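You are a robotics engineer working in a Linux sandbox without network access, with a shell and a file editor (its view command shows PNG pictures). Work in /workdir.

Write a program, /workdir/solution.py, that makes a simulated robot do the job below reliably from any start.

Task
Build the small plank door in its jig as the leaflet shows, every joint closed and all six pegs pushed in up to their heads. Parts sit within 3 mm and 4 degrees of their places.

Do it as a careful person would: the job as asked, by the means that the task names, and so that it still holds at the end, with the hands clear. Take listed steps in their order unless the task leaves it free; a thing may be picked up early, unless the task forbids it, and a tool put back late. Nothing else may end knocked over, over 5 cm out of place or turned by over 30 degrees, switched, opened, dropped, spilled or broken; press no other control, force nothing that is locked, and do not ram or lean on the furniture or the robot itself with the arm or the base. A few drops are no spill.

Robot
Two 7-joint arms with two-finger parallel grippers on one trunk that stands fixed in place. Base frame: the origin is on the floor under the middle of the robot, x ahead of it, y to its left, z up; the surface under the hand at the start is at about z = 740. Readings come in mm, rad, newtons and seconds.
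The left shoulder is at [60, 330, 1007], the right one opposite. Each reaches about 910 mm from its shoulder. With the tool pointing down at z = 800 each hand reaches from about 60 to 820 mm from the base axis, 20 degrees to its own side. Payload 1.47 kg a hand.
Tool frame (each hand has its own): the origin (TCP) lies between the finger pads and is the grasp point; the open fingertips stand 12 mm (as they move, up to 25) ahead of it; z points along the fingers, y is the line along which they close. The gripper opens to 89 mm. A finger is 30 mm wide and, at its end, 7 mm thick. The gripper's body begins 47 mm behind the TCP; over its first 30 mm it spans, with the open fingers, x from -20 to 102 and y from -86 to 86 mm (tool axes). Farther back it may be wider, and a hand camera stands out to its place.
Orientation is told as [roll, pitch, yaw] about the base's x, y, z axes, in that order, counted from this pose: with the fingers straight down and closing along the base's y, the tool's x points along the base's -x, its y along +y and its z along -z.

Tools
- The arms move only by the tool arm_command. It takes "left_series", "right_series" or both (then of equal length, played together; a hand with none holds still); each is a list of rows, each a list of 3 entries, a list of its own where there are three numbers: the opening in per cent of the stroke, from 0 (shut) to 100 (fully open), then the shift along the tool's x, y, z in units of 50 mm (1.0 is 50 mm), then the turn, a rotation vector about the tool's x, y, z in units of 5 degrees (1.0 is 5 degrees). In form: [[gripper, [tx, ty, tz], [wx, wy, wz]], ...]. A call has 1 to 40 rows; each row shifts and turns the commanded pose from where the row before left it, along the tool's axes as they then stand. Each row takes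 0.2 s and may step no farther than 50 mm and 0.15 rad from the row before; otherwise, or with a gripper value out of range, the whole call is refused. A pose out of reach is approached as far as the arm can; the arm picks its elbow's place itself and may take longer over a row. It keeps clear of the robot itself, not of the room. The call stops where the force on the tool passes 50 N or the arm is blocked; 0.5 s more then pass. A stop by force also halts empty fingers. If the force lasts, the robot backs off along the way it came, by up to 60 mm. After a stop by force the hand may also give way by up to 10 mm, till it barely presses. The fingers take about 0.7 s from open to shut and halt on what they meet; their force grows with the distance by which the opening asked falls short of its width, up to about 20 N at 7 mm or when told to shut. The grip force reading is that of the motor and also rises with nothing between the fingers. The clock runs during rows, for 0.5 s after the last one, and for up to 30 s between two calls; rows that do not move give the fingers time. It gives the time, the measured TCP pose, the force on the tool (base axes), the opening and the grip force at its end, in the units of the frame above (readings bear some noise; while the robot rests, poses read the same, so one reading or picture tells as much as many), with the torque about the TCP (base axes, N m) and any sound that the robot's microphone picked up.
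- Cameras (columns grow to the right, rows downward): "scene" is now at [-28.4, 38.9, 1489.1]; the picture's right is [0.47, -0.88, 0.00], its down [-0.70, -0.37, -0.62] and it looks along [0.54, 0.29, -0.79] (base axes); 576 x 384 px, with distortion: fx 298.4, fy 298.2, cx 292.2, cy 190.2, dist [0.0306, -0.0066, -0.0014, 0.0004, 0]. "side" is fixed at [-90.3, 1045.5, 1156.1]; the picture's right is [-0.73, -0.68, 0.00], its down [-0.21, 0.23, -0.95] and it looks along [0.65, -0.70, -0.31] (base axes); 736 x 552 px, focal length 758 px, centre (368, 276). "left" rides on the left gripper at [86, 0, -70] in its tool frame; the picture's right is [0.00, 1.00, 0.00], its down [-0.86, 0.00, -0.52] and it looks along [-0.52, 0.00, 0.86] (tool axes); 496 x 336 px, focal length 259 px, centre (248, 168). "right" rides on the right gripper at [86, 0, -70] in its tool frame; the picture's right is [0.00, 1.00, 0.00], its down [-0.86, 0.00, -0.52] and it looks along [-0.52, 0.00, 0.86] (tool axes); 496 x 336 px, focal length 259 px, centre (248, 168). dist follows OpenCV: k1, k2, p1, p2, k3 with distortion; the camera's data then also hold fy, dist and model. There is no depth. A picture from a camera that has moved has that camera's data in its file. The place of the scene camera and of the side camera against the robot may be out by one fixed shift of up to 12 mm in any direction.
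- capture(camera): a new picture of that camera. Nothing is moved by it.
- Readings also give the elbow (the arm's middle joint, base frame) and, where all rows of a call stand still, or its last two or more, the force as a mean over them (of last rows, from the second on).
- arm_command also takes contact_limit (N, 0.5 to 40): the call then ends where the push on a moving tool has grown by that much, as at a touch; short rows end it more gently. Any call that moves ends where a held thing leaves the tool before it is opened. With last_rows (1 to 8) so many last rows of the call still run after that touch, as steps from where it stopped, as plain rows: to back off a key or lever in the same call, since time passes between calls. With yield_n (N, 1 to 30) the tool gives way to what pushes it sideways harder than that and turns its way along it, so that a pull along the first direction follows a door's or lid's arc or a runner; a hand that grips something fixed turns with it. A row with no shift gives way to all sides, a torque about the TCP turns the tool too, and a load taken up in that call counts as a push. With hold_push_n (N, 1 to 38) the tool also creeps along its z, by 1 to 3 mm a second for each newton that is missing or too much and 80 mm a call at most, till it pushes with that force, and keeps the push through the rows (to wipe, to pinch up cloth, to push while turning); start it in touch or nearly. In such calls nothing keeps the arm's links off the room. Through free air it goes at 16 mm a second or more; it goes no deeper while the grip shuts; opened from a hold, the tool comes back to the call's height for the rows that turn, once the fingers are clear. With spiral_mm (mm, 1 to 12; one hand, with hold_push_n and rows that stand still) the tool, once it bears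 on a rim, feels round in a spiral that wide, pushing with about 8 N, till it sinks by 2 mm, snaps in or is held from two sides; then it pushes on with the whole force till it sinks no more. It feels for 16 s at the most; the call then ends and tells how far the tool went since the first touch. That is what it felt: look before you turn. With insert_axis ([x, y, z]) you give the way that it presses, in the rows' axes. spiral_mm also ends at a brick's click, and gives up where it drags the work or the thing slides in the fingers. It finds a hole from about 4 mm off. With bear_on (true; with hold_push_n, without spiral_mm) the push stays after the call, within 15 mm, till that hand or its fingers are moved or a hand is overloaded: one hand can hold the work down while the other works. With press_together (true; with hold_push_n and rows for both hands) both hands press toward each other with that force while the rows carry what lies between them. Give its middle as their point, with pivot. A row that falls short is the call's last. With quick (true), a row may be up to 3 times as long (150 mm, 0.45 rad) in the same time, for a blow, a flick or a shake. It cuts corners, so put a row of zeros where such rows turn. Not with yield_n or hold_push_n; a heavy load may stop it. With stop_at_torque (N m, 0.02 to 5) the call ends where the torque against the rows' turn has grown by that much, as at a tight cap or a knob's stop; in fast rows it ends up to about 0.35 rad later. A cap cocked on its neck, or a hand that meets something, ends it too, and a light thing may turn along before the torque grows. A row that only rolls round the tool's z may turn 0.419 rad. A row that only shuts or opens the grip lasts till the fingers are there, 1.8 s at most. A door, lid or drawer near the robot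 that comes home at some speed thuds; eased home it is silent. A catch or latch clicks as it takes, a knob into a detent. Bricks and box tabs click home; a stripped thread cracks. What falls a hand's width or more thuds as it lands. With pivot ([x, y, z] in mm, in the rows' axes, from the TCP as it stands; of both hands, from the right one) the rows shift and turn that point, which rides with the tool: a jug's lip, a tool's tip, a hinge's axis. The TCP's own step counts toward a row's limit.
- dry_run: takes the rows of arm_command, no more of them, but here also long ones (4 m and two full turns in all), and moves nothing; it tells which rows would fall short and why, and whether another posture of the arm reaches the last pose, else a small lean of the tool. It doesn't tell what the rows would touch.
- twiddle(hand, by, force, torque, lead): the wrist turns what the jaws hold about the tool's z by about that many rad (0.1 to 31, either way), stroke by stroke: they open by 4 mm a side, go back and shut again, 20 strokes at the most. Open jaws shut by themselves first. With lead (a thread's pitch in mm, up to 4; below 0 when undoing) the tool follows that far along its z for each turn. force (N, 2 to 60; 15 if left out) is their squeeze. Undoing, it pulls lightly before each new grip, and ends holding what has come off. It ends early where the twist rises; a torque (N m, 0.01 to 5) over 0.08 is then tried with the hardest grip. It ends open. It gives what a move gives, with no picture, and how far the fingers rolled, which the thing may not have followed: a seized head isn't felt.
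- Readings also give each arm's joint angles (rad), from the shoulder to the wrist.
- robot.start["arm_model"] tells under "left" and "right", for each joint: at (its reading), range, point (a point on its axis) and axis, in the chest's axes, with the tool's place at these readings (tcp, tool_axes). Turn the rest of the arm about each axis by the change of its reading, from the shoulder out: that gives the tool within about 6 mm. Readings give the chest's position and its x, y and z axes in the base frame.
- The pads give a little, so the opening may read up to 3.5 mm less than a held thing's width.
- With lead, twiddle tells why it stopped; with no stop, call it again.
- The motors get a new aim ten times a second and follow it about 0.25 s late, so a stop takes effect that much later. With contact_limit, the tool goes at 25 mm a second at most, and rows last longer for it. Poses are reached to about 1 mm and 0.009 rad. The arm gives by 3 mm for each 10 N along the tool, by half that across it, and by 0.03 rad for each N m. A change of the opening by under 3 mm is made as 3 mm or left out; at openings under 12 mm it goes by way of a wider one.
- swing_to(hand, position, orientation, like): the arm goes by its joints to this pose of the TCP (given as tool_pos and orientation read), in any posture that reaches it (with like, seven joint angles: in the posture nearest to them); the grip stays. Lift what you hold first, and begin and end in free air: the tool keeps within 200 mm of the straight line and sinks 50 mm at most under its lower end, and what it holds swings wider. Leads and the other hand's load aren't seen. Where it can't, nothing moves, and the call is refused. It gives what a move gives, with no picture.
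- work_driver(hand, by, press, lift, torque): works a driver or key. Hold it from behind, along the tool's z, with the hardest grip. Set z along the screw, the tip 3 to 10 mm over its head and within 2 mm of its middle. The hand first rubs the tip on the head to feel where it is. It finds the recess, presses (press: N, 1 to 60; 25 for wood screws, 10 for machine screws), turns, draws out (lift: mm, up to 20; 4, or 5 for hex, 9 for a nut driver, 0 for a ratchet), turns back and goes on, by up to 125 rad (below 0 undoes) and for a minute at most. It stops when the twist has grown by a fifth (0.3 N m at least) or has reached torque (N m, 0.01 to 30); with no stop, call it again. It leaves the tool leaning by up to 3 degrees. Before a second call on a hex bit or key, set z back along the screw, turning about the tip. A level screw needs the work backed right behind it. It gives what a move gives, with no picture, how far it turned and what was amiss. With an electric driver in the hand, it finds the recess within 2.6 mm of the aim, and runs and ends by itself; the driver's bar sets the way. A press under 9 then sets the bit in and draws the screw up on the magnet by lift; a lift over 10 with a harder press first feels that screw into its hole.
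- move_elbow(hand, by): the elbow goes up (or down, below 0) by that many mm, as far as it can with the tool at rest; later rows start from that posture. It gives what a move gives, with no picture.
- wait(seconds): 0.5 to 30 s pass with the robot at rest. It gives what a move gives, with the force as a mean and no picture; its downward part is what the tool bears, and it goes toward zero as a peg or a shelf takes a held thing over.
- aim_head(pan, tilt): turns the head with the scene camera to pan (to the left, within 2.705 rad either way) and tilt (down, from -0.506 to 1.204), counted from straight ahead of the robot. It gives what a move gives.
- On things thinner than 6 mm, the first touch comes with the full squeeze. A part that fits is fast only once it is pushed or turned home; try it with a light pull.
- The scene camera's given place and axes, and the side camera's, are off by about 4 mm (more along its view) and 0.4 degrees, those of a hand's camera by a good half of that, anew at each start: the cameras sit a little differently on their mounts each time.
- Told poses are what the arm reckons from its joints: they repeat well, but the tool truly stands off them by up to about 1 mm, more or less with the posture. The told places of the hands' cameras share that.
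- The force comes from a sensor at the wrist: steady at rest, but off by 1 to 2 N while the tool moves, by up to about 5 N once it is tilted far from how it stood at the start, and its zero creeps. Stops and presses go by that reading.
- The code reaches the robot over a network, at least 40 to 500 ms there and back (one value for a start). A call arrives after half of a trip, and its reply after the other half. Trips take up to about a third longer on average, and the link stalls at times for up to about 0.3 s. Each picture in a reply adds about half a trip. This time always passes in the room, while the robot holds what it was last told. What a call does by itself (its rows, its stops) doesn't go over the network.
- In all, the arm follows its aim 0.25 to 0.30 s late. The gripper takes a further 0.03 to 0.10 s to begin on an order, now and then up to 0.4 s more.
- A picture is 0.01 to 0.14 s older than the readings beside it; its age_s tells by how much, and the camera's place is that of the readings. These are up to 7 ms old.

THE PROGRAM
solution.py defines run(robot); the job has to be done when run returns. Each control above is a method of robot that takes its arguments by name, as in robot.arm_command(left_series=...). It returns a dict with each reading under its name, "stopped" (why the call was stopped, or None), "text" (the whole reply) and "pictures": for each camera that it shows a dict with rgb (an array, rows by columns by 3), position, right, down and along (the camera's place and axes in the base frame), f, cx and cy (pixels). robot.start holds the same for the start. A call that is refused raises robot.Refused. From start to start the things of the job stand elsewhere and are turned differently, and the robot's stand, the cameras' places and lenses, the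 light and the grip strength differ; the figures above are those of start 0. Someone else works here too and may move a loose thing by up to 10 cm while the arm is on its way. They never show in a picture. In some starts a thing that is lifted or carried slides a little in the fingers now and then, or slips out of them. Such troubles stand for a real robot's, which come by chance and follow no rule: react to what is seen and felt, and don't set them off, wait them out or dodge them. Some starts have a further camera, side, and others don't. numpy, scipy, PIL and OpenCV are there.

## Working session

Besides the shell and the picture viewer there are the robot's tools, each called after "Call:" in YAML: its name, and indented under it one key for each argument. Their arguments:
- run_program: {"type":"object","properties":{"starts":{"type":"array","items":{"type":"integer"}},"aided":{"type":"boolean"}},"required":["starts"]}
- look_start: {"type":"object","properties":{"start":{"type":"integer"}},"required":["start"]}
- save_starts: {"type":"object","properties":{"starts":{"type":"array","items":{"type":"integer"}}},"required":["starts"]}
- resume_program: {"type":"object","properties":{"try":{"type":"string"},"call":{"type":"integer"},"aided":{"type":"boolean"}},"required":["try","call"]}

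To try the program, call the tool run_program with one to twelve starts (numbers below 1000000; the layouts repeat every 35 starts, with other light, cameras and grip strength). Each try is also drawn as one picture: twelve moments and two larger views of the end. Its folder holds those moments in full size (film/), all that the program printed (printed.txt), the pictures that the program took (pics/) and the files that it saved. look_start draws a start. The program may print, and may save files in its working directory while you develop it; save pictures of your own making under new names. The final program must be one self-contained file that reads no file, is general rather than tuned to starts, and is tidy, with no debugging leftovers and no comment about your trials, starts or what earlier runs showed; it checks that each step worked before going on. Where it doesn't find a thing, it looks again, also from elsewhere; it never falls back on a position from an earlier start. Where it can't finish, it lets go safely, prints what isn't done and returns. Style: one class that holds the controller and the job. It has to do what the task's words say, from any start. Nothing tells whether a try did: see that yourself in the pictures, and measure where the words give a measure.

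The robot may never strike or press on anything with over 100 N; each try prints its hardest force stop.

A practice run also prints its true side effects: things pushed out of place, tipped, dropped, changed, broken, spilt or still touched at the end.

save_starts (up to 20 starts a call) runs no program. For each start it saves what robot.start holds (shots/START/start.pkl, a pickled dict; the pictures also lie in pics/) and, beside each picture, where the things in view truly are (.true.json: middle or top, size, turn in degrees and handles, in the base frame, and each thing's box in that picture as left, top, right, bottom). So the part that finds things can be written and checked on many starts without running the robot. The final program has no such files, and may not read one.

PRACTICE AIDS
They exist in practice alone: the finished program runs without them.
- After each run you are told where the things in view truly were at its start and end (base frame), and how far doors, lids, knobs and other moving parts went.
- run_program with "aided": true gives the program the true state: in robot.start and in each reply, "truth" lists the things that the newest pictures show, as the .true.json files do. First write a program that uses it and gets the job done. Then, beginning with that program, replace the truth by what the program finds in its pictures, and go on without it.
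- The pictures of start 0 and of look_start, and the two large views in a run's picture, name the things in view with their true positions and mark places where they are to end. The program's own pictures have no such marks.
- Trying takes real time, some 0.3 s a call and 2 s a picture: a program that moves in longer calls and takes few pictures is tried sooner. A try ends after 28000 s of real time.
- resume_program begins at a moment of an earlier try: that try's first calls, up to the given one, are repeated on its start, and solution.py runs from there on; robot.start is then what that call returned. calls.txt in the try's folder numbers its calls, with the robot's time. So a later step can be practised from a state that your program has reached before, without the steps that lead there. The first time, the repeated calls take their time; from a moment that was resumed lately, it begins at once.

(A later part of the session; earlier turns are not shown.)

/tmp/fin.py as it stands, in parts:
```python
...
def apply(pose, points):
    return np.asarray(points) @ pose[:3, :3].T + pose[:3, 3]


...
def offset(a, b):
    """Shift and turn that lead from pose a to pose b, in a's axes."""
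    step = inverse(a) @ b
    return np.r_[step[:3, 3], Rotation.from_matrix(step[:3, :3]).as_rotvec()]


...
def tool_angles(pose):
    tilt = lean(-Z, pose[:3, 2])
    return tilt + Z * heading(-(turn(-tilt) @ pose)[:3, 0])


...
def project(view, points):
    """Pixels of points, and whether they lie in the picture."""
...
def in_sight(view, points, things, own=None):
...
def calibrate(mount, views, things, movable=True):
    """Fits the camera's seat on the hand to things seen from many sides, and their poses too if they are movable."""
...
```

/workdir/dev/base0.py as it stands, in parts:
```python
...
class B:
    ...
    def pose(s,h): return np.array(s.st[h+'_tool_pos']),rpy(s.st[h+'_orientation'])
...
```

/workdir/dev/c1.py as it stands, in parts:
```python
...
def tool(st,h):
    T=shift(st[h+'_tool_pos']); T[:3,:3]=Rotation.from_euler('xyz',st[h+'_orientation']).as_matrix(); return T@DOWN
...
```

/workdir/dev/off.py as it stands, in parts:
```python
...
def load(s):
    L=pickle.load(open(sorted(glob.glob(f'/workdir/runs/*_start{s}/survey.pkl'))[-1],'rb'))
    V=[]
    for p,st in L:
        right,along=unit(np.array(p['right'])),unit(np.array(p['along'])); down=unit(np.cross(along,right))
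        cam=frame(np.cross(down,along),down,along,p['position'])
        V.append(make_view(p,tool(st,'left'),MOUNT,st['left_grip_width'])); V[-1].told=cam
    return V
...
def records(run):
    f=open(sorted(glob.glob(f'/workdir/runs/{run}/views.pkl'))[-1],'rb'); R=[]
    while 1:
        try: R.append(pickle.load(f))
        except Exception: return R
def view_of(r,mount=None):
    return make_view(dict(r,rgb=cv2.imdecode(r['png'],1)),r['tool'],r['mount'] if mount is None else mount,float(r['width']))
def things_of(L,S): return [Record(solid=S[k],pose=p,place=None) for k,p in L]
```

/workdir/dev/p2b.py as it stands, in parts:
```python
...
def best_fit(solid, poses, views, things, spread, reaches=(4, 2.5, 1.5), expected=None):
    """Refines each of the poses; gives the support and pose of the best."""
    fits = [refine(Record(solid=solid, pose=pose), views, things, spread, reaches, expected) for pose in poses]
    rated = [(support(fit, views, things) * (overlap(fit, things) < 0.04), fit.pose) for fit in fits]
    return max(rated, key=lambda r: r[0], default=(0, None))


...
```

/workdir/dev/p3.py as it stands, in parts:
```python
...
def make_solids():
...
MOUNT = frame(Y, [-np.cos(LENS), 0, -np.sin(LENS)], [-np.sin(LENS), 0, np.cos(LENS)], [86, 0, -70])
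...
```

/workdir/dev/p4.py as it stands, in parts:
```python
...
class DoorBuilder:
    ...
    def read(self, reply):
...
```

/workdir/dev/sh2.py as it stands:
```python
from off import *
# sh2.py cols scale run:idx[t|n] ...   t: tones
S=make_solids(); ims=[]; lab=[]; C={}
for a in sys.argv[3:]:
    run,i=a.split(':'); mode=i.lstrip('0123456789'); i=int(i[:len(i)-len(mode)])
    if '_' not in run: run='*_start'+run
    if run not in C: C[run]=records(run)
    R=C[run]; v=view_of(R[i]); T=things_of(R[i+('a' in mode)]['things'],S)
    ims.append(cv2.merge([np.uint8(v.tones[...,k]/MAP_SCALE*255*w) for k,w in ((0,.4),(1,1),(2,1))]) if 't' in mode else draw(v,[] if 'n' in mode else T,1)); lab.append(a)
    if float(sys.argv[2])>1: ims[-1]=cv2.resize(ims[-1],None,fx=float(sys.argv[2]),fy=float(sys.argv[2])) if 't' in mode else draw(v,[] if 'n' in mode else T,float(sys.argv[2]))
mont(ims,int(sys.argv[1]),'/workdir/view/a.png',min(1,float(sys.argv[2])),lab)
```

View /workdir/view/a.png

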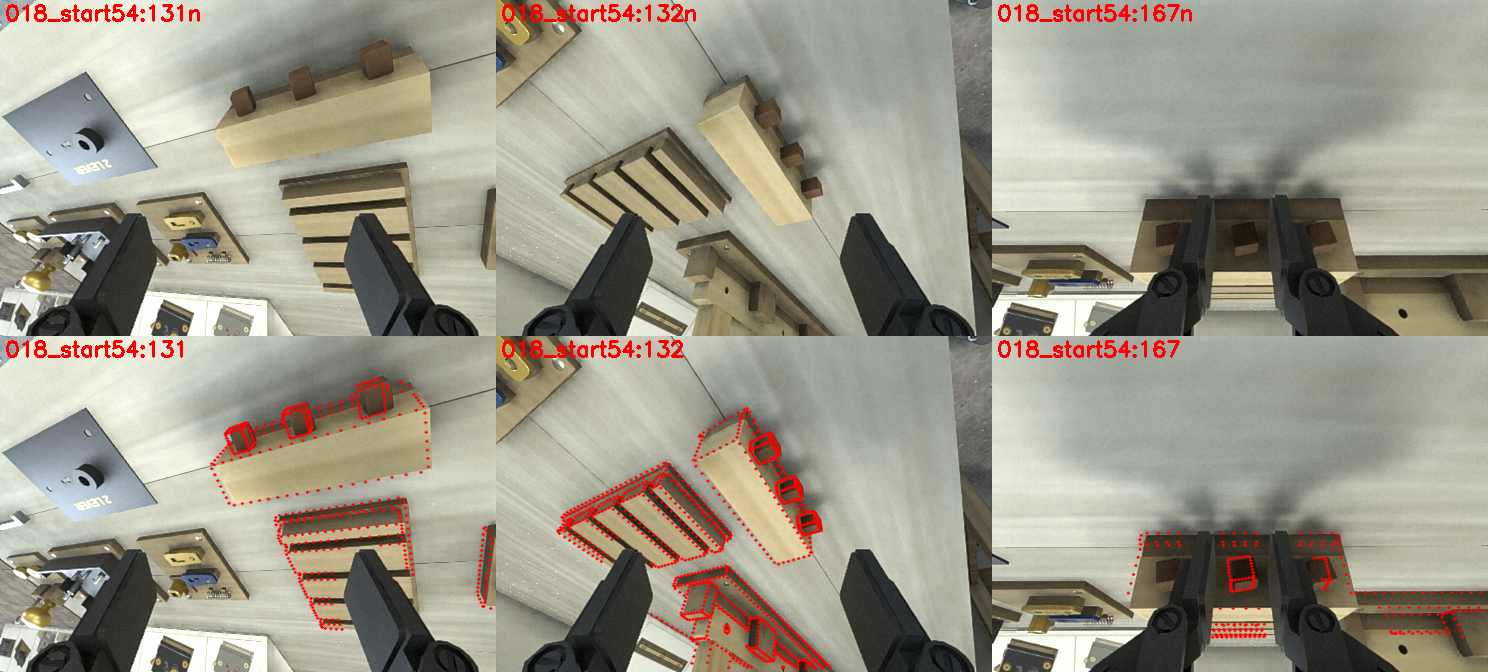

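```bash
cd /workdir/dev; cat p2.py p2b.py
```

```text
# ---------------------------------------------------------------- pictures

MAP_SCALE = 25000
FREE, WOOD, RED = range(3)          # the layers of a view's tones; only pegs are red


def make_view(picture, tool, mount, width):
    """A hand camera's picture as maps of slopes, edge directions, the part free of the fingers, and tones."""
    rgb = cv2.GaussianBlur(picture["rgb"].astype(np.float32), (0, 0), 0.6)
    grey = rgb.mean(2)
    view = Record(pose=mount, tool=tool, focal=picture["f"], rgb=picture["rgb"],
                  centre=np.float32([picture["cx"], picture["cy"]]) - 0.5, size=grey.shape[::-1])
    free = np.ones(grey.shape, np.float32)
    for (low, high), side in product(hand_boxes(width)[:4], SIDES):
        corners = block(*zip(np.maximum(low - 2, (-99, width / 2 - 1.5, -60)), high + 2)) * (1, side, 1)
        cv2.fillConvexPoly(free, cv2.convexHull(project(view, corners)[0].astype(np.int32)), 0)
    warmth = cv2.GaussianBlur(np.log((rgb[..., 0] + 8) / (rgb[..., 2] + 8)), (0, 0), 0.8)
    lit = (grey > 0.7 * np.median(grey)) & (rgb.max(2) < 250) & (free > 0)
    cast = float(np.percentile(warmth[lit], 20)) if lit.any() else 0.0
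    tint = cv2.GaussianBlur(rgb[..., 0] - float(np.exp(cast)) * rgb[..., 2], (0, 0), 0.5)
    level = cv2.GaussianBlur(grey, (0, 0), 3) + 20
    slopes = cv2.merge([cv2.Sobel(c, cv2.CV_32F, dx, 1 - dx, scale=1 / 8) for dx in (1, 0) for c in (grey, tint)])
    dx, dy = slopes[..., :2], slopes[..., 2:]
    weight = free / (np.square(slopes).sum(2) + (0.035 * level) ** 2)
    grain = [(dx * dx - dy * dy).sum(2) * weight, 2 * (dx * dy).sum(2) * weight, free]
    wood = np.maximum((warmth - cast - 0.08) / 0.1 + 3 * np.maximum(grey / level - 1, 0), 0.8 * (rgb[..., 0] > 240))
    red = cv2.GaussianBlur(np.log(rgb + 10) @ np.float32((1, -1.4, 0.4)), (0, 0), 1.2)
    tones = [free * np.clip(tone, 0, 1) for tone in (1, wood, (red - np.median(red) - 0.06) / 0.04)]
    view.slopes, view.level, view.grain, view.tones = (
        (m * MAP_SCALE).astype(np.int16) for m in (slopes / 255, level / 255, np.dstack(grain), np.dstack(tones)))
    view.pose = tool @ mount
    return view


def project(view, points):
    """Pixels of points, and whether they lie in the picture."""
    pose = view.pose.astype(points.dtype)
    local = (points - pose[:3, 3]) @ pose[:3, :3]
    pixels = local[..., :2] * (view.focal / np.maximum(local[..., 2:], 1)) + view.centre
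    return pixels, (local[..., 2] > 12) & (np.abs(pixels[..., 0] - view.size[0] / 2) < view.size[0] / 2 - 4) & (
        np.abs(pixels[..., 1] - view.size[1] / 2) < view.size[1] / 2 - 4)


def sample(image, pixels):
    flat = pixels.reshape(-1, 2).astype(np.float32)
    grid = np.zeros((len(flat) // 512 + 1, 512, 2), np.float32)
    grid.reshape(-1, 2)[:len(flat)] = flat
    values = cv2.remap(image, grid, None, cv2.INTER_LINEAR).reshape(-1, *image.shape[2:])
    return values[:len(flat)].reshape(pixels.shape[:-1] + image.shape[2:]) / np.float32(MAP_SCALE)


def in_sight(view, points, things, own=None):
    pixels, seen = project(view, points)
    seen &= sample(view.tones, pixels)[:, FREE] > 0.5
    for thing in [*things, *([own] if own and all(t is not own for t in things) else [])]:
        if seen.any():
            back = inverse(thing.pose)
            seen[seen] = ~hides(thing.solid, apply(back, view.pose[:3, 3]), apply(back, points[seen]),
                                0.05 if thing is own else 0.5)
    return seen


def visible_edges(view, thing, things):
    """The thing's outline and sharp creases as far as the view shows them."""
    edges = thing.solid.edges
    sight = unit(apply(inverse(thing.pose), view.pose[:3, 3]) - edges[:, :3])
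    a, b = (edges[:, 6:9] * sight).sum(1), (edges[:, 9:12] * sight).sum(1)
    hollow = edges[:, 12] > 0.65
    keep = hollow | ((np.maximum(a, b) > 0.12) & ((edges[:, 12] < 0.35) | (a * b < 0)))
    edges = edges[keep & (np.abs((edges[:, 3:6] * sight).sum(1)) < 0.95)]
    return edges[in_sight(view, apply(thing.pose, edges[:, :3]), things, thing)]


def match_edges(view, pose, edges, reach):
    """For each model edge point: how far the picture's edge lies beside it, and how that moves with the pose."""
    relative = inverse(view.pose) @ pose
    local, along = apply(relative, edges[:, :3]), edges[:, 3:6] @ relative[:3, :3].T
    depth = np.maximum(local[:, 2:], 1)
    ray = local[:, :2] / depth
    tangent = unit(along[:, :2] - ray * along[:, 2:])
    normal = tangent[:, ::-1] * (1, -1)
    pixels = ray * view.focal + view.centre
    steps = np.arange(-np.ceil(reach) - 1, np.ceil(reach) + 2)
    stride = np.maximum(0.6 * view.focal / depth, 1)        # close to the lens, pixels are finer than the model
    slopes = sample(view.slopes, pixels[:, None] + steps[:, None] * (stride * normal)[:, None])
    across, lengthwise = (norm(slopes[..., :2] * d[:, None, :1] + slopes[..., 2:] * d[:, None, 1:], axis=2)
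                          for d in (normal, tangent))
    before, here, after = across[:, :-2], across[:, 1:-1], across[:, 2:]
    contrast = here / (sample(view.level, pixels)[:, None] + 0.004)
    peak = (here >= before) & (here > after) & (here > 1.8 * lengthwise[:, 1:-1]) & (contrast > 0.012)
    gap = steps[1:-1] + np.clip(0.5 * (after - before) / np.maximum(2 * here - before - after, 1e-8), -0.5, 0.5)
    strength = peak * contrast / (contrast + 0.03)
    best = np.arange(len(edges)), (strength * np.exp(-(gap / reach) ** 2)).argmax(1)
    pull = np.c_[normal, -(normal * ray).sum(1)] * view.focal / (depth * stride)
    own_pull = pull @ relative[:3, :3]
    return Record(gap=gap[best], strength=strength[best],
                  by_thing=np.c_[own_pull, np.cross(edges[:, :3], own_pull)],
                  by_camera=-np.c_[pull, np.cross(local, pull)])


def match_weights(match, reach):
    return 0.5 * match.strength / (1 + (match.gap / (0.35 * reach)) ** 2) ** 2


def refine(thing, views, things, spread, reaches, expected=None):
    """Moves the thing's pose onto its edges in the views; spread is the doubt along and about its axes."""
    first, stiffness = thing.pose if expected is None else expected, 1 / np.square(np.maximum(spread, 1e-5))
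    for stage, reach in enumerate(reaches):
        if stage % 2 == 0:
            seen = [(v, e) for v in views for e in [visible_edges(v, thing, things)] if len(e) > 3]
        for _ in range(2):
            matrix, vector = np.diag(stiffness), stiffness * offset(thing.pose, first)
            for view, edges in seen:
                match = match_edges(view, thing.pose, edges, reach)
                weighted = match.by_thing.T * match_weights(match, reach)
                matrix += weighted @ match.by_thing
                vector += weighted @ match.gap
            thing.pose = nudge(thing.pose, np.linalg.solve(matrix, vector))
    return thing


def calibrate(mount, views, things, movable=True):
    """Fits the camera's seat on the hand to things seen from many sides, and their poses too if they are movable."""
    stiffness = np.outer([1] + [1 if movable else 1e9] * len(things), (0.02, 0.02, 0.02, 100, 100, 100)).ravel()
    seen = [(v, i, e) for v in views for i, t in enumerate(things) for e in [visible_edges(v, t, things)] if len(e) > 3]
    for reach in np.r_[np.geomspace(24, 3, 20), np.geomspace(16, 1.5, 20)]:
        matrix, vector = np.diag(stiffness), np.zeros(len(stiffness))
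        for view, i, edges in seen:
            match = match_edges(view, things[i].pose, edges, reach)
            jacobian, index = np.c_[match.by_camera, match.by_thing], np.r_[0:6, 6 * i + 6:6 * i + 12]
            weighted = jacobian.T * match_weights(match, reach)
            matrix[np.ix_(index, index)] += weighted @ jacobian
            vector[index] += weighted @ match.gap
        steps = np.linalg.solve(matrix, vector).reshape(-1, 6)
        mount = nudge(mount, steps[0])
        for thing, step in zip(things, steps[1:]):
            thing.pose = nudge(thing.pose, step)
        for view in views:
            view.pose = view.tool @ mount
    return mount


# ---------------------------------------------------------------- finding things

def picture_lines(view):
    """Straight edges in a picture, as pairs of pixels."""
    if not hasattr(view, "lines"):
        red, blue = (view.rgb[..., c].astype(np.float32) for c in (0, 2))
        detector, lines = cv2.createLineSegmentDetector(), []
        for layer in (1.8 * red - 0.9 * blue, blue):
            found = detector.detect(np.clip(layer * 135 / max(np.median(layer), 30), 0, 255).astype(np.uint8))[0]
            lines += [] if found is None else list(found.reshape(-1, 2, 2))
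        view.lines = distinct_lines(np.array(lines, float).reshape(-1, 2, 2), 22, 3)[0]
    return view.lines


def distinct_lines(lines, shortest, tolerance):
    """Drops short lines and repeats of earlier ones; gives the rest and how often each came."""
    lines = lines[norm(lines[:, 1] - lines[:, 0], axis=1) > shortest]
    flat = lines.reshape(-1, 2 * lines.shape[2])
    tree = cKDTree(np.r_[flat, lines[:, ::-1].reshape(flat.shape)])
    counts, taken = np.zeros(len(lines), int), np.zeros(len(lines), bool)
    for i, near in enumerate(tree.query_ball_point(flat, tolerance * 1.4)):
        if not taken[i]:
            counts[i] = len(near)
            taken[np.array(near) % len(lines)] = True
    return lines[counts > 0], counts[counts > 0]


def space_lines(views, lowest, highest):
    """Lifts each picture's lines to the heights at which the other views show an edge as well."""
    share, levels, result = np.linspace(0.06, 0.94, 7), 100, []
    first, last = (g.ravel() for g in np.meshgrid(*[np.arange(levels)] * 2))
    slanted = np.rint(first[:, None] + (last - first)[:, None] * share).astype(int) + levels * np.arange(len(share))
    for view in views:
        eye, lines = view.pose[:3, 3], picture_lines(view)
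        rays = np.concatenate([(lines - view.centre) / view.focal, np.ones((len(lines), 2, 1))], 2) @ view.pose[:3, :3].T
        rays /= np.maximum(-rays[..., 2:], 1e-3)
        rays = rays[(norm(rays, axis=2).max(1) < 2) & in_sight(view, eye + rays.mean(1) * (eye[2] - lowest), [])]
        drops = 1 / np.linspace(1 / (eye[2] - lowest), 1 / max(eye[2] - highest, 0.45 * (eye[2] - lowest)), levels)
        along = rays[:, 1] - rays[:, 0]
        spots = ((rays[:, :1] + along[:, None] * share[:, None])[:, :, None] * drops[:, None]).astype(np.float32)
        votes, voters = np.zeros(spots.shape[:-1], np.float32), np.zeros(spots.shape[:-1], np.float32)
        for other in sorted(views, key=lambda v: norm(v.pose[:3, 3] - eye))[1:9]:
            pixels, inside = project(other, eye + spots)
            normal = unit(pixels[:, -1:] - pixels[:, :1])[..., ::-1].astype(np.float32) * np.float32((1, -1))
            grain = sample(other.grain, pixels)
            double = normal[..., 0] ** 2 - normal[..., 1] ** 2, 2 * normal[..., 0] * normal[..., 1]
            votes += inside * np.maximum(grain[..., 0] * double[0] + grain[..., 1] * double[1], 0)
            voters += inside * grain[..., 2]
        support = (votes / (voters + 1.5)).reshape(len(rays), len(share) * levels)
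        totals = sum(support[:, column] for column in slanted.T) / len(share)
        for ray, total in zip(rays, totals):
            best = total.argmax()
            if total[best] > 0.2:
                result.append((total[best], eye + ray * drops[[first[best], last[best]], None]))
    result.sort(key=lambda r: -r[0])
    return distinct_lines(np.array([r[1] for r in result]).reshape(-1, 2, 3), 20, 3)[0]


def tone_share(views, points, tone=WOOD):
    """Share of the views that show this tone where the points would be."""
    total = np.zeros(points.shape, np.float32)
    for view in views:
        pixels, inside = project(view, points)
        total += inside[..., None] * sample(view.tones, pixels)
    return (total[..., tone] + 0.35) / (total[..., FREE] + 0.5)


def guesses(solid, lines, table):
    """Poses that lay a long edge of the solid on one of the lines and leave it near the table."""
    lines = np.r_[lines, lines[:, ::-1]]
    lengths, along = norm(lines[:, 1] - lines[:, 0], axis=1), unit(lines[:, 1] - lines[:, 0])
    side = unit(np.cross(Z, along))
    bases = np.tile(np.eye(4), (len(lines), 1, 1))
    bases[:, :3] = np.stack([along, side, np.cross(along, side), lines[:, 0]], 2)
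    rolls = np.array([turn(X * a) for a in np.radians(np.arange(0, 360, 90 if solid.fixed else 10))])
    poses = [np.empty((0, 4, 4))]
    for box, (x, y), flip in product(solid.boxes, permutations(np.eye(3), 2), FLIPS if solid.fixed else FLIPS[:1]):
        spin = frame(x, y, np.cross(x, y), np.zeros(3)) @ flip
        corners = apply(spin, box)
        length = np.ptp(corners[:, 0])
        if length > 0.45 * np.ptp(box, axis=0).max() or length > 80:
            fitting = bases[(lengths < length + 8) & (lengths > 0.3 * length)]
            poses.append((fitting[:, None] @ (rolls @ shift(-corners.min(0)) @ spin)).reshape(-1, 4, 4))
    poses = np.concatenate(poses)
    lowest = (poses[:, 2, :3] @ np.vstack(solid.pieces).T).min(1) + poses[:, 2, 3] - table
    if not solid.fixed:
        return poses[(lowest > -7) & (lowest < 90)]
    poses = poses[(poses[:, 2, 2] > 0.995) & (np.abs(poses[:, 2, 3] - table) < 7)]
    return np.array([shift(*p[:2, 3], table) @ turn(Z * heading(p[:, 0])) for p in poses]).reshape(-1, 4, 4)


def rough_scores(solid, poses, views):
    """For many poses: how well the solid's main edges follow edges in the views."""
    edges = solid.edges[solid.edges[:, 12] < 0.4]
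    edges = edges[np.linspace(0, len(edges) - 1, 70).astype(int)].astype(np.float32)
    spins, origins = poses[:, :3, :3].transpose(0, 2, 1).astype(np.float32), poses[:, None, :3, 3].astype(np.float32)
    points, along = edges[:, :3] @ spins + origins, edges[:, 3:6] @ spins
    votes, voters = np.zeros(len(poses)), np.zeros(len(poses))
    for view in views:
        near = np.flatnonzero(project(view, origins[:, 0])[1])
        sight = (view.pose[:3, 3] - origins[near]) @ poses[near, :3, :3] - edges[:, :3]
        facing = np.maximum((sight * edges[:, 6:9]).sum(2), (sight * edges[:, 9:12]).sum(2)) > 0
        pixels, inside = project(view, points[near])
        tangent = unit(project(view, points[near] + along[near])[0] - pixels)
        grain = sample(view.grain, pixels) * (facing & inside)[..., None]
        votes[near] += np.maximum(grain[..., 0] * (tangent[..., 1] ** 2 - tangent[..., 0] ** 2)
                                  - 2 * grain[..., 1] * tangent[..., 0] * tangent[..., 1], 0).sum(1)
        voters[near] += grain[..., 2].sum(1)
    return votes / (voters + 40)


def support(thing, views, things):
    """How well the views bear out that the thing is where its pose says, from 0 to 1."""
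    hits, count, tones, peg = 0, 0, np.zeros(3), thing.solid.name == "peg"
    inner = apply(thing.pose, thing.solid.inner)
    for view in views:
        edges = visible_edges(view, thing, things)
        if len(edges) > 3:
            match = match_edges(view, thing.pose, edges, 1.5)
            hits += (np.minimum(2 * match.strength, 1) * np.exp(-(match.gap / 1.2) ** 2)).sum()
            count += len(edges)
            pixels, inside = project(view, inner)
            tones += sample(view.tones, pixels[in_sight(view, inner, things) if peg else inside]).sum(0)
    share = (tones[RED if peg else WOOD] + 1) / (tones[FREE] * thing.solid.wooden + 1)
    return (hits + 0.35 * peg * (count - hits)) / (count + 10) * min(1.1 * share, 1) ** min(len(views) - 1 + 2 * peg, 3)


def depth_among(things, points):
    """How far points lie inside any of the things; below zero outside."""
    depths = [depth_in(t.solid, apply(inverse(t.pose), points.reshape(-1, 3))) for t in things]
    return np.max([np.full(points.size // 3, -1e3), *depths], axis=0).reshape(points.shape[:-1])


def overlap(thing, things):
    """The share of the thing that would reach into the others."""
    return (depth_among([t for t in things if t is not thing], apply(thing.pose, thing.solid.core)) > 0).mean()


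def spread_of(solid):
    return np.array((6, 6, 0.3, 0.001, 0.001, 0.05) if solid.fixed else (6, 6, 6, 0.1, 0.1, 0.1))


def best_fit(solid, poses, views, things, spread, reaches=(4, 2.5, 1.5), expected=None):
    """Refines each of the poses; gives the support and pose of the best."""
    fits = [refine(Record(solid=solid, pose=pose), views, things, spread, reaches, expected) for pose in poses]
    rated = [(support(fit, views, things) * (overlap(fit, things) < 0.04), fit.pose) for fit in fits]
    return max(rated, key=lambda r: r[0], default=(0, None))


def find(solid, lines, views, things, table):
    """The support and pose of the best place for one more thing of this kind among the known ones."""
    spots = lines[:, :1] + (lines[:, 1:] - lines[:, :1]) * np.linspace(0.1, 0.9, 5)[:, None]
    fresh = (tone_share(views, spots).mean(1) >= 0.3 * solid.wooden) & (depth_among(things, spots).min(1) < -1)
    poses = guesses(solid, lines[fresh], table)
    for count, least in ((8, 0.7), (48, 0.85)):
        probes = solid.inner[np.linspace(0, len(solid.inner) - 1, count).astype(int)]
        probes = probes @ poses[:, :3, :3].transpose(0, 2, 1) + poses[:, None, :3, 3]
        keep = tone_share(views, probes.astype(np.float32)).mean(1) >= least * solid.wooden
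        poses = poses[keep][(depth_among(things, probes[keep]) > 0).sum(1) < 3]
    scores, starts = rough_scores(solid, poses, views), []
    corners = block(*zip(solid.low, solid.high)) @ poses[:, :3, :3].transpose(0, 2, 1) + poses[:, None, :3, 3]
    marks = np.sort(corners @ turn((0.3, 0.3, 0.3))[:3, :3], axis=1).reshape(-1, 24)
    while len(starts) < 12 and (scores > 0).any():
        starts.append(poses[scores.argmax()])
        scores[np.abs(marks - marks[scores.argmax()]).max(1) < 8] = 0
    score, pose = best_fit(solid, starts, views, things, spread_of(solid))
    return best_fit(solid, [pose @ f for f in solid.doubts], views, things, spread_of(solid)) if score else (0, None)


def find_peg(solid, views, things, table):
    """The support and pose of the best place for one more peg, found by its red tone."""
    spots = [np.empty((0, 3))]
    for view in views:
        _, _, stats, centres = cv2.connectedComponentsWithStats((view.tones[..., RED] > MAP_SCALE / 2).astype(np.uint8))
        centres = centres[1:][stats[1:, cv2.CC_STAT_AREA] > 25]
        rays = np.c_[(centres - view.centre) / view.focal, np.ones(len(centres))] @ view.pose[:3, :3].T
        drops = view.pose[2, 3] - table - np.arange(4, 250, 3)
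        spots += [view.pose[:3, 3] + np.outer(drops, ray / -ray[2]) for ray in rays if ray[2] < -0.3]
    spots = np.vstack(spots)
    for names, least in ((("peg", "leaflet"), 10), ({t.solid.name for t in things}, 1)):
        spots = spots[depth_among([t for t in things if t.solid.name in names], spots) < -least]
    scores, starts = tone_share(views, spots, RED) - 0.55 + 1e-4 * (table - spots[:, 2]), []
    scores[sum(project(view, spots)[1] * 1 for view in views) < 3] = 0
    turns = [turn(Z * a) @ turn(Y * b) for a, b in product(np.arange(12) * np.pi / 6, (0, 0.6, -0.6))]
    while len(starts) < 100 and (scores > 0).any():
        spot = spots[scores.argmax()]
        starts += [shift(spot) @ spin @ shift(3, 0, 0) for spin in (*turns, turn(-Y * np.pi / 2))]
        scores[norm(spots - spot, axis=1) < 30] = 0
    return best_fit(solid, starts, views, things, np.array((6, 6, 6, 0.2, 0.2, 0.4)), (7, 4, 2.5, 1.5))


def groove_contrast(rail, views, things):
    """How much plainer the views show a dark groove where the end rail's pose has it than on its other side."""
    others, contrasts = [t for t in things if t is not rail], []
    for side in SIDES:
        points = apply(rail.pose, block(np.linspace(-8, 8, 9), [20.3 * side], np.linspace(-50, 50, 21)))
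        total, count = 0.12, 1
        for view in views:
            seen = in_sight(view, points, others).reshape(9, -1).all(0)
            facing = unit(view.pose[:3, 3] - points.mean(0)) @ rail.pose[:3, 1] * side
            if facing > 0.25 and seen.any():
                red = sample(view.rgb, project(view, points)[0])[:, 0] * MAP_SCALE
                shade = np.log(red + 10).reshape(9, -1)[:, seen].mean(1)
                valley = max(min(shade[:k + 1].max(), shade[k:].max()) - shade[k] for k in range(1, 8))
                total, count = total + valley * facing * seen.sum(), count + facing * seen.sum()
        contrasts.append(total / count)
    LOG("  groove", np.array(contrasts))
    return contrasts[1] - contrasts[0]
```

```bash
cd /workdir/dev; cat off.py offb.py; cat > t20.py <<'E'
from off import *
import glob,re
S=make_solids()
for d in sorted(glob.glob('/workdir/runs/018_*')+glob.glob('/workdir/runs/017_*')):
    run=d.split('/')[-1]
    try: R=records(run)
    except Exception as e: continue
    log=open(d+'/log.txt').read().split('\n')
    idx=[]; v=None
    for l in log:
        w=l.split()
        if len(w)>2 and w[1]=='view': v=int(w[2])
        if len(w)>2 and w[1]=='PLAN' and w[2]=='peg': idx+=[v+1,v+2]
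    P=[];B=[];W=[];G=[]
    for i in idx[:12]:
        if i+1>=len(R): continue
        view=view_of(R[i]); T=things_of(R[i]['things'],S)
        rgb=cv2.GaussianBlur(view.rgb.astype(np.float32),(0,0),0.6)
        red=cv2.GaussianBlur(np.log(rgb + 10) @ np.float32((1, -1.4, 0.4)), (0, 0), 1.2); red-=np.median(red)
        for t in T:
            if t.solid.name in('peg','peg block'):
                pts=apply(t.pose,t.solid.inner if t.solid.name=='peg' else t.solid.skin[:,:3]+0.3*t.solid.skin[:,3:])
                seen=in_sight(view,pts,[o for o in T if o is not t or t.solid.name!='peg'])
                px=project(view,pts)[0][seen].round().astype(int)
                (P if t.solid.name=='peg' else B).extend(red[px[:,1],px[:,0]])
                if t.solid.name=='peg': G.extend(rgb[px[:,1],px[:,0]])
    if P: print(run,'peg',np.percentile(P,[10,25,50,75]).round(3)*100,'block',np.percentile(B,[50,75,90,95]).round(3)*100,np.median(G,0))
E
python3 t20.py
```

```text
import os; os.environ['OPENBLAS_NUM_THREADS']='1'
import sys,glob,json; sys.path.insert(0,'/workdir'); from mont import mont
for f in('p1','p3','p3b','p2','p2b','c1'): exec(compile(open(f'/workdir/dev/{f}.py').read(),f'/workdir/dev/{f}.py','exec'))
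np.set_printoptions(suppress=True,linewidth=200,precision=2)
def load(s):
    L=pickle.load(open(sorted(glob.glob(f'/workdir/runs/*_start{s}/survey.pkl'))[-1],'rb'))
    V=[]
    for p,st in L:
        right,along=unit(np.array(p['right'])),unit(np.array(p['along'])); down=unit(np.cross(along,right))
        cam=frame(np.cross(down,along),down,along,p['position'])
        V.append(make_view(p,tool(st,'left'),MOUNT,st['left_grip_width'])); V[-1].told=cam
    return V
def draw(view,things,s=2,only=None):
    im=cv2.resize(view.rgb[...,::-1],None,fx=s,fy=s,interpolation=cv2.INTER_CUBIC)
    for t in only or things:
        e=visible_edges(view,t,things)
        for p in project(view,apply(t.pose,e[:,:3]))[0]: cv2.circle(im,tuple((((p+.5)*s-.5)*16).astype(int)),14,(0,0,255),-1,cv2.LINE_AA,4)
    return im
def top(lines,things=()):
    im=np.zeros((520,900,3),np.uint8); f=lambda p:(int((920-p[1])*.72*16),int((980-p[0])*.72*16))
    for t in things:
        for p in apply(t.pose,t.solid.edges[:,:3]): cv2.circle(im,f(p),12,(255,255,255),-1,cv2.LINE_AA,4)
    for l in lines:
        c=cv2.applyColorMap(np.uint8([[np.clip((l[:,2].mean()-725)*2,0,255)]]),cv2.COLORMAP_TURBO)[0,0].tolist()
        cv2.line(im,f(l[0]),f(l[1]),c,1,cv2.LINE_AA,4)
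    return im
def records(run):
    f=open(sorted(glob.glob(f'/workdir/runs/{run}/views.pkl'))[-1],'rb'); R=[]
    while 1:
        try: R.append(pickle.load(f))
        except Exception: return R
def view_of(r,mount=None):
    return make_view(dict(r,rgb=cv2.imdecode(r['png'],1)),r['tool'],r['mount'] if mount is None else mount,float(r['width']))
def things_of(L,S): return [Record(solid=S[k],pose=p,place=None) for k,p in L]
from off import *
for f in ('dbg','p4'): exec(compile(open(f'/workdir/dev/{f}.py').read(),f'/workdir/dev/{f}.py','exec'))
def LOG(*a): print(*a)
import off; off.LOG=LOG
B=DoorBuilder(Record(start=pickle.load(open('/workdir/shots/3/start.pkl','rb'))))
def setup(f):
    B.things=things_of(pickle.load(open(f,'rb')),B.solids); B.hand=B.hands[0]
    for t in B.things:
        t.tries=t.evidence=0
        if t.solid.fixed and t.pose[0,0]<0: t.pose=t.pose@FLIPS[3]
    B.unpack()
def desc(p): return 'None' if p is None else DESC(p)
017_start0 peg [11.9 12.8 13.7 14.6] block [1.8 4.2 4.9 5.4] [67.05 49.04 30.75]
017_start14 peg [11.9 12.7 13.4 14.1] block [2.4 3.4 4.1 5. ] [70.75 50.32 34.1 ]
017_start2 peg [11.4 12.4 13.4 14.4] block [2.7 3.9 4.6 5.4] [68.83 50.33 32.93]
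017_start20 peg [10.7 11.8 13.  14.3] block [2.2 3.6 4.8 5.7] [65.53 49.96 32.08]
017_start24 peg [12.2 13.1 14.1 15.2] block [3.7 4.6 5.4 6.3] [72.18 49.6  32.73]
017_start26 peg [12.  12.9 13.7 14.6] block [2.6 4.  4.9 5.6] [74.84 52.67 31.14]
017_start27 peg [10.5 11.9 12.8 13.5] block [1.5 2.3 3.  3.9] [63.36 47.94 31.18]
017_start4 peg [10.8 12.3 13.5 14.7] block [2.3 3.6 4.8 6.2] [70.29 48.39 32.01]
017_start9 peg [11.4 12.2 13.2 14.1] block [2.4 3.5 4.5 5.8] [67.78 48.4  31.77]
018_start10 peg [ 6.2  9.4 11.7 12.9] block [1.9 2.8 3.5 3.9] [74.06 55.89 40.69]
018_start15 peg [10.8 12.1 13.1 14. ] block [1.8 3.3 4.2 5. ] [73.8  54.35 35.79]
018_start17 peg [11.8 12.7 13.8 14.8] block [2.9 4.1 5.1 5.9] [60.94 45.41 29.1 ]
018_start18 peg [11.9 12.7 13.4 13.9] block [2.5 3.4 4.1 4.6] [75.19 53.89 37.43]
018_start36 peg [12.3 13.  13.5 14.1] block [2.6 3.5 4.3 5.5] [73.06 55.98 38.32]
018_start38 peg [10.9 12.4 13.5 14.5] block [2.  3.5 4.3 5.1] [72.16 51.8  33.86]
018_start40 peg [11.7 12.7 13.9 14.9] block [3.3 4.4 5.1 5.7] [77.16 54.57 34.08]
018_start42 peg [11.7 12.9 13.7 14.4] block [2.3 3.6 4.5 5.4] [72.7  50.54 32.47]
018_start43 peg [10.6 12.1 13.4 14.3] block [2.1 3.3 4.4 5.6] [73.64 54.46 37.14]
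018_start46 peg [10.3 11.8 13.2 14.4] block [1.9 3.1 4.6 5.8] [60.37 45.09 29.46]
018_start54 peg [ 6.8 10.9 13.1 14.2] block [2.5 3.9 5.3 9.4] [83.19 65.33 44.82]
```

```bash
cd /workdir/dev; python3 sh2.py 2 1.6 018_start54:131t 018_start54:167t 018_start54:131a 018_start54:167a; cat > t21.py <<'E'
from off import *
S=make_solids(); R=records('018_start54')
V=[view_of(R[i]) for i in (131,132)]; T=things_of(R[131]['things'],S)
pegs=[t for t in T if t.solid.name=='peg' and t.pose[1,3]<0]
for t in pegs+[t for t in T if t.solid.name in('peg block','rack') and t.pose[1,3]<0]:
  others=[o for o in T if o is not t]
  for vs in ([V[0]],[V[1]],V):
    fits=[best_fit(t.solid,[t.pose@d],vs,others,np.array((4,3,3,.4,.004,.004)) if t.solid.name=='peg' else np.array((3,3,3,.001,.001,.01)),(6,4,2.5,1.5)) for d in t.solid.doubts]
    s,p=max(fits,key=lambda f:f[0]); print(t.solid.name,len(vs),'%.2f'%s,p[:3,3],offset(t.pose,p)*(1,1,1,57,57,57))
E
python3 t21.py; grep -h "missing" ../runs/01[78]_*/log.txt | cut -c1-100
```

```text
peg 1 0.74 [ 519.78 -117.44  767.85] [  0.12   2.1   -0.59 -10.52   0.    -0.  ]
peg 1 0.70 [ 518.02 -117.81  768.89] [-1.56  1.72  0.58 -6.66  0.01 -0.  ]
peg 2 0.65 [ 518.51 -117.27  767.71] [-1.16  2.26 -0.63 -8.82  0.   -0.  ]
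peg 1 0.68 [519.53 -79.16 768.68] [ -0.18   2.38   0.22 -12.61   0.01  -0.  ]
peg 1 0.70 [518.07 -79.79 768.92] [-1.61  1.74  0.57 -6.92  0.01 -0.01]
peg 2 0.67 [518.57 -78.98 767.76] [ -1.21   2.55  -0.63 -10.18   0.    -0.01]
peg 1 0.58 [519.53 -42.08 768.99] [ -0.27   1.46   0.5  -18.64   0.    -0.  ]
peg 1 0.68 [518.1  -42.18 768.87] [ -1.7    1.35   0.48 -10.78   0.    -0.  ]
peg 2 0.67 [519.71 -40.99 767.93] [ -0.17   2.54  -0.58 -10.74   0.    -0.  ]
peg block 1 0.51 [530.76 -79.6  741.07] [ 0.98  1.94 -1.14 -0.    0.   -0.02]
peg block 1 0.55 [529.83 -79.9  739.93] [-0.04  1.63 -2.21 -0.    0.   -0.04]
peg block 2 0.50 [529.9  -79.65 740.25] [ 0.06  1.88 -1.9  -0.   -0.    0.01]
rack 1 0.81 [671.42 -79.94 739.56] [ 1.11  2.11 -1.56 -0.   -0.01  0.05]
rack 1 0.79 [669.6  -80.69 740.23] [-0.72  1.36 -0.91  0.   -0.01  0.05]
rack 2 0.76 [671.33 -80.1  739.25] [ 1.02  1.95 -1.88  0.   -0.01 -0.02]
  367 missing [] mount [ 1.22 -0.1  -3.52  3.52 -0.39 -2.01]
  376 missing [] mount [-0.63 -0.94 -3.74  4.88  1.16 -0.41]
  317 missing [] mount [ 3.67  0.25 -0.25  3.91  1.57 -1.39]
  365 missing [] mount [-0.86 -0.94  0.69  1.71 -2.52 -1.07]
  356 missing [] mount [ 0.18 -0.26 -6.36  2.78  0.5   4.02]
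  366 missing ['middle rail'] mount [ 0.34  2.17  1.18 -1.66 -1.73 -0.82]
  335 missing [] mount [ 0.02  0.86 -3.09  3.87  5.53 -1.25]
  379 missing [] mount [-1.05 -0.11  4.92  0.33  0.69  0.75]
  349 missing [] mount [ 1.51 -0.96  3.39  1.9  -1.05 -3.19]
  361 missing [] mount [-1.37 -0.32 -4.62 -1.47 -0.99  3.03]
  363 missing [] mount [ 2.09  0.78  0.4   1.21  0.84 -0.22]
  356 missing [] mount [-0.42 -0.66 -2.44 -1.66 -2.02 -0.48]
  342 missing [] mount [ 2.26  2.67 -0.01  2.21 -0.87 -0.87]
  334 missing [] mount [-1.08  0.76 -1.61 -1.19 -3.02 -4.04]
  378 missing [] mount [-0.84  1.53 -1.19 -2.45 -1.72  0.45]
  337 missing [] mount [ 0.97  2.44  0.54 -1.15  0.58  3.54]
  332 missing [] mount [ 0.61 -0.69 -3.33  3.04 -0.5  -2.54]
  371 missing [] mount [ 0.51 -0.06 -3.95  1.25  4.44  1.04]
  337 missing [] mount [ 0.74  0.65 -0.95  4.31 -2.03 -0.24]
  337 missing [] mount [-1.22  2.93 -1.02 -3.85 -0.31  2.83]
  339 missing [] mount [ 0.46  0.14 -3.31 -2.14 -3.89  2.38]
```

View /workdir/view/a.png

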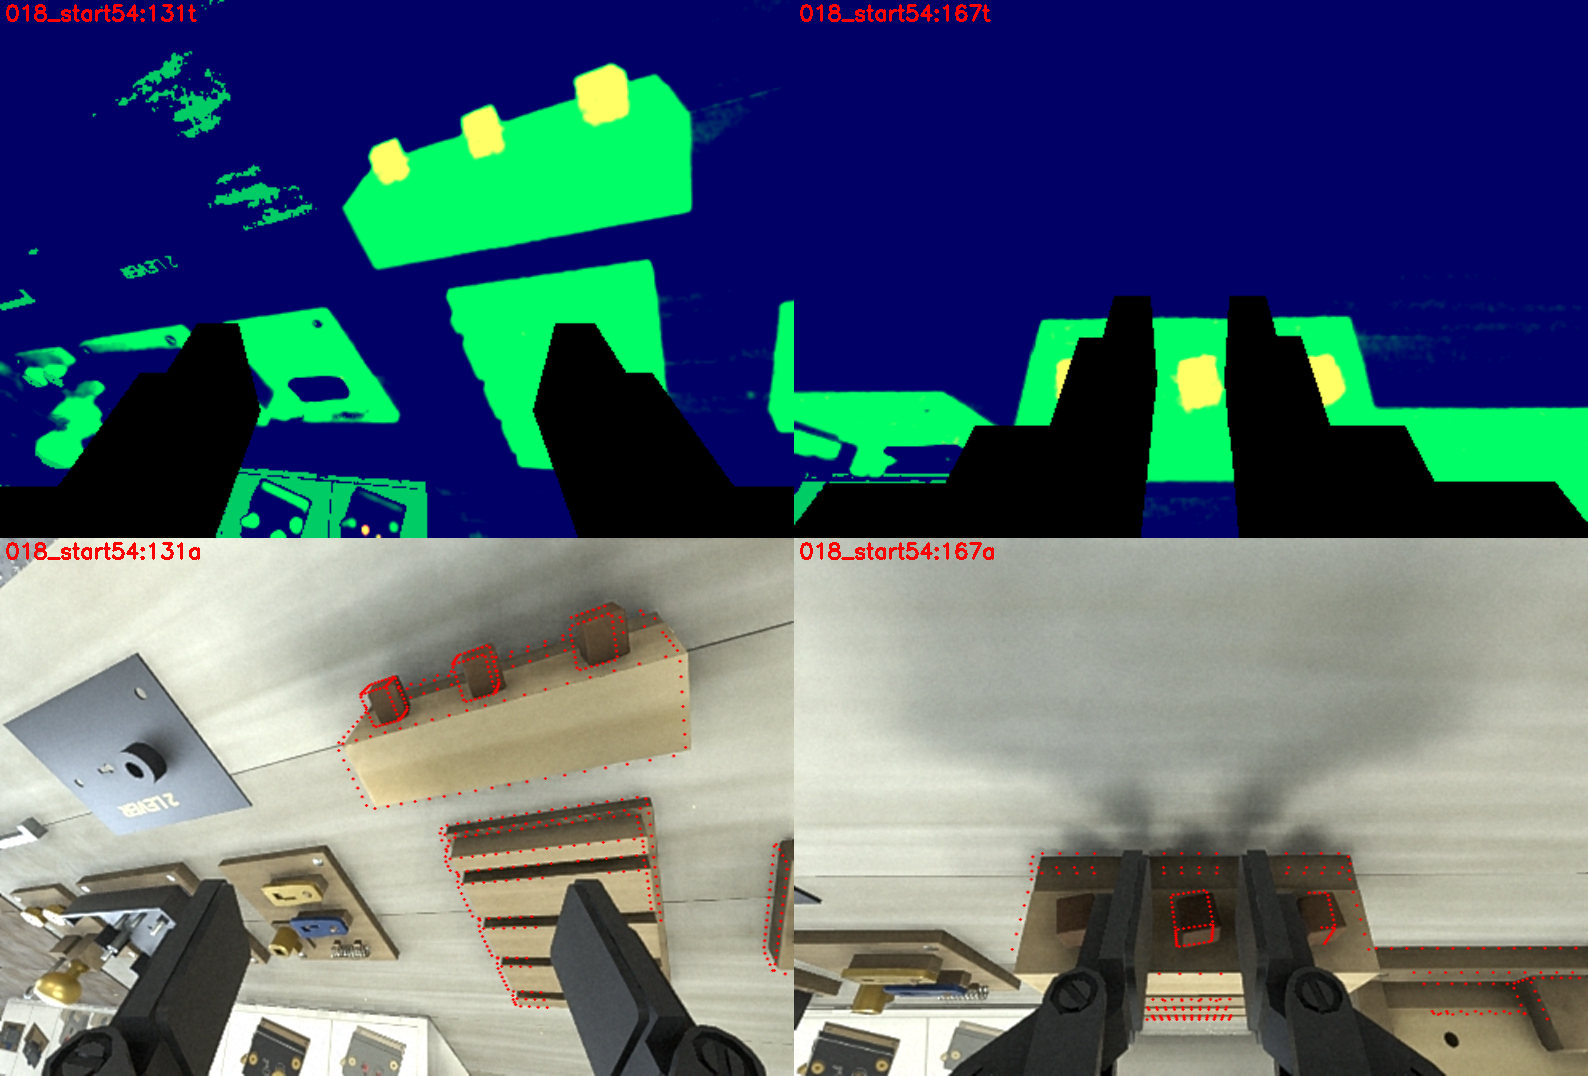

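```bash
cd /workdir/dev; cat > t22.py <<'E'
from off import *
import re
S=make_solids()
for d in sorted(glob.glob('/workdir/runs/01[578]_*')):
    try: L=pickle.load(open(d+'/things.pkl','rb'))
    except Exception: continue
    jig=[p for n,p in L if n=='jig'][0][:3,3]
    true=np.array([round((jig[0]-22)/50)*50+22,round((jig[1]-40)/50)*50+40,740])
    out=[jig-true]
    for n,p in L:
        if n=='peg block': out.append(p[:3,3]-true-(-144,300 if p[1,3]>jig[1] else -320,0))
    print(d[-12:],*[o.round(1) for o in out])
E
python3 t22.py; cat > t23.py <<'E'
from off import *
S=make_solids(); run=sys.argv[1]; R=records(run)
n=sum(1 for r in R if not r['things'])
T=things_of(pickle.load(open(f'/workdir/runs/{run}/things.pkl','rb')),S); m=R[n]['mount']
V=[view_of(r,m) for r in R[:n]]
print(n,[ (v.tool[:3,3].round(),np.degrees(tool_angles(v.tool)).round()) for v in V][::2])
for k in range(3):
    m=calibrate(m,V,[t for t in T if t.solid.wooden]); print(offset(MOUNT,m)*(1,1,1,1e3,1e3,1e3),T[0].pose[:3,3])
for v in V:
    m2=calibrate(m,[v],[t for t in T if t.solid.wooden],False); v.pose=v.tool@m
    d=offset(m,m2); print((d[:2]+400*np.array([d[4],-d[3]])).round(1),d[2].round(1),(d[5]*1e3).round(1),end=' | ')
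E
python3 t23.py 018_start54
```

```text
/015_start12 [-0.1  0.1 -0.5] [ 0.1  0.1 -0.1] [-0.5  0.2 -0.4]
/015_start14 [-0.3  0.8 -0.4] [ 0.1  0.8 -0.2] [0.9 0.9 0.2]
/015_start16 [-0.  -0.2 -0.6] [ 0.   0.1 -0.3] [-0.4 -0.1 -0.5]
s/015_start2 [-4.4 -1.8 -1.9] [-3.7 -0.5 -0.5] [-3.2  3.1  0.2]
/015_start20 [ 0.1  0.  -0. ] [ 0.3 -0.1  0.1] [ 1.1  0.4 -0.1]
/015_start24 [-0.4  0.  -0.8] [ 0.8  0.1 -0.7] [ 0.7  0.4 -0.6]
/015_start26 [ 0.3  0.8 -0.9] [ 0.9  0.6 -0.6] [-0.1  0.4 -0.6]
/015_start27 [ 0.3  0.5 -0.4] [-0.3  1.2 -0.1] [ 0.8 -0.  -0.1]
s/015_start6 [ 0.2 -1.8  0.5] [ 0.9 -1.1 -0.1] [-0.8 -1.4  0.5]
s/015_start9 [ 0.1  0.2 -0.6] [ 0.1  0.3 -0.6] [-0.3  0.4 -0.5]
s/017_start0 [ 0.  -0.  -0.3] [-0.3 -0.3 -0.2] [-0.1  0.1  0.2]
/017_start14 [-0.5  0.8  0.1] [1.6 0.7 1. ] [-1.   0.8  0.3]
s/017_start2 [-0.9 -0.3  0.5] [-0.9  0.2  0.6] [-0.3 -0.3  0.8]
/017_start20 [ 0.   0.1 -0.4] [ 1.3 -0.  -0. ] [ 0.9  0.5 -0.3]
/017_start21 [-0.2 -0.6 -0.4] [-1.  -0.2 -0.1] [ 0.2 -0.5 -0.4]
/017_start24 [-0.7  0.  -0.2] [ 0.2 -0.2  0.2] [ 1.4  0.6 -0.3]
/017_start26 [ 0.   0.7 -0.1] [0.9 0.3 0.6] [-0.4  0.6 -0.1]
/017_start27 [0.2 0.5 0.2] [ 0.7 -0.1  0.2] [-0.4  1.3  0.1]
s/017_start4 [ 0.3 -0.4 -0.7] [ 3.4 -0.6  0.7] [ 0.9 -0.  -0.2]
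s/017_start9 [-0.2 -0.   0.5] [-0.2  0.1  0.2] [4.  0.1 0.8]
/018_start10 [ 0.3 -0.1 -0.4] [-0.3 -0.4 -0. ] [-0.3  0.1 -0.3]
/018_start15 [ 1.3 -0.3 -1. ] [ 1.  -0.8 -1. ] [ 1.3  0.7 -1.1]
/018_start17 [-0.2  0.9  0.2] [ 0.4  0.7 -0.2] [-0.6  1.   0.5]
/018_start18 [ 0.2 -0.1 -0.4] [-0.  -0.5  0.7] [-0.3  0.4 -0.2]
/018_start36 [ 0.4 -0.7  0.3] [ 0.3 -0.2  0.1] [-0.  -0.8  0.4]
/018_start38 [-0.5  0.6 -0.9] [ 1.4  0.8 -0.3] [ 0.3  0.6 -0.8]
/018_start40 [-0.1 -0.1 -0.5] [ 0.1 -0.2 -0.1] [-0.4  0.1  0.1]
/018_start42 [ 1.   0.3 -1.1] [ 0.9 -0.1 -0.9] [ 0.3  1.1 -1. ]
/018_start43 [-1.  -0.9  0.1] [-1.3 -0.4  1.2] [-0.3 -1.   0.2]
/018_start46 [ 0.   0.6 -1.3] [ 0.   0.9 -0.9] [ 0.7  0.6 -1.7]
/018_start54 [-0.3 -2.   1.5] [ 1.3 -1.5  0.6] [ 1.7 -1.5  2.1]
20 [(array([ 343., -110., 1075.]), array([ 2.,  5., 36.])), (array([ 351.,  261., 1065.]), array([ 20.,   8., -17.])), (array([ 352.,  681., 1065.]), array([ 20.,   8., -16.])), (array([ 556.,  597., 1072.]), array([   6.,    2., -104.])), (array([ 556.,  177., 1072.]), array([   7.,    2., -104.])), (array([ 550.,  -87., 1075.]), array([ -8., -22.,  88.])), (array([ 550.,  332., 1075.]), array([ -8., -22.,  88.])), (array([ 551.,  753., 1075.]), array([ -8., -23.,  88.])), (array([ 702.,  558., 1071.]), array([ 15., -23., -82.])), (array([ 737.,  195., 1068.]), array([   4.,  -24., -113.]))]
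[ 0.42  0.12 -3.3  -2.25 -3.79  2.41] [671.72 237.99 741.44]
[ 0.43  0.13 -3.32 -2.26 -3.8   2.41] [671.71 237.99 741.46]
[ 0.43  0.12 -3.31 -2.26 -3.8   2.41] [671.71 237.99 741.44]
[-0.9  0.3] -1.5 -1.0 | [-0.4 -0.5] -0.5 -0.1 | [0.2 0. ] 0.2 0.9 | [-0.6 -0.2] -1.3 3.8 | [-0.9 -1.5] -0.0 1.1 | [-0.4 -0. ] -0.2 -0.3 | [-0.2 -0.2] -0.2 -1.5 | [-0.3 -0.1] 0.3 0.9 | [-0.8 -0.5] 0.3 -1.4 | [-0.1  0.6] -1.8 2.0 | [ 0.2 -0.6] -0.0 0.6 | [-0.1  0.3] 0.1 -0.5 | [ 0.2 -0.9] -0.2 0.5 | [-0. -0.] -0.2 -0.9 | [-3.   0.4] -6.7 5.5 | [0.8 0.8] -0.1 3.3 | [0.2 0.5] -0.5 0.6 | [ 0.2 -0. ] -0.5 1.5 | [0.8 0.5] -0.9 1.4 | [-2.1 -0.6] -0.7 1.3 | 
```

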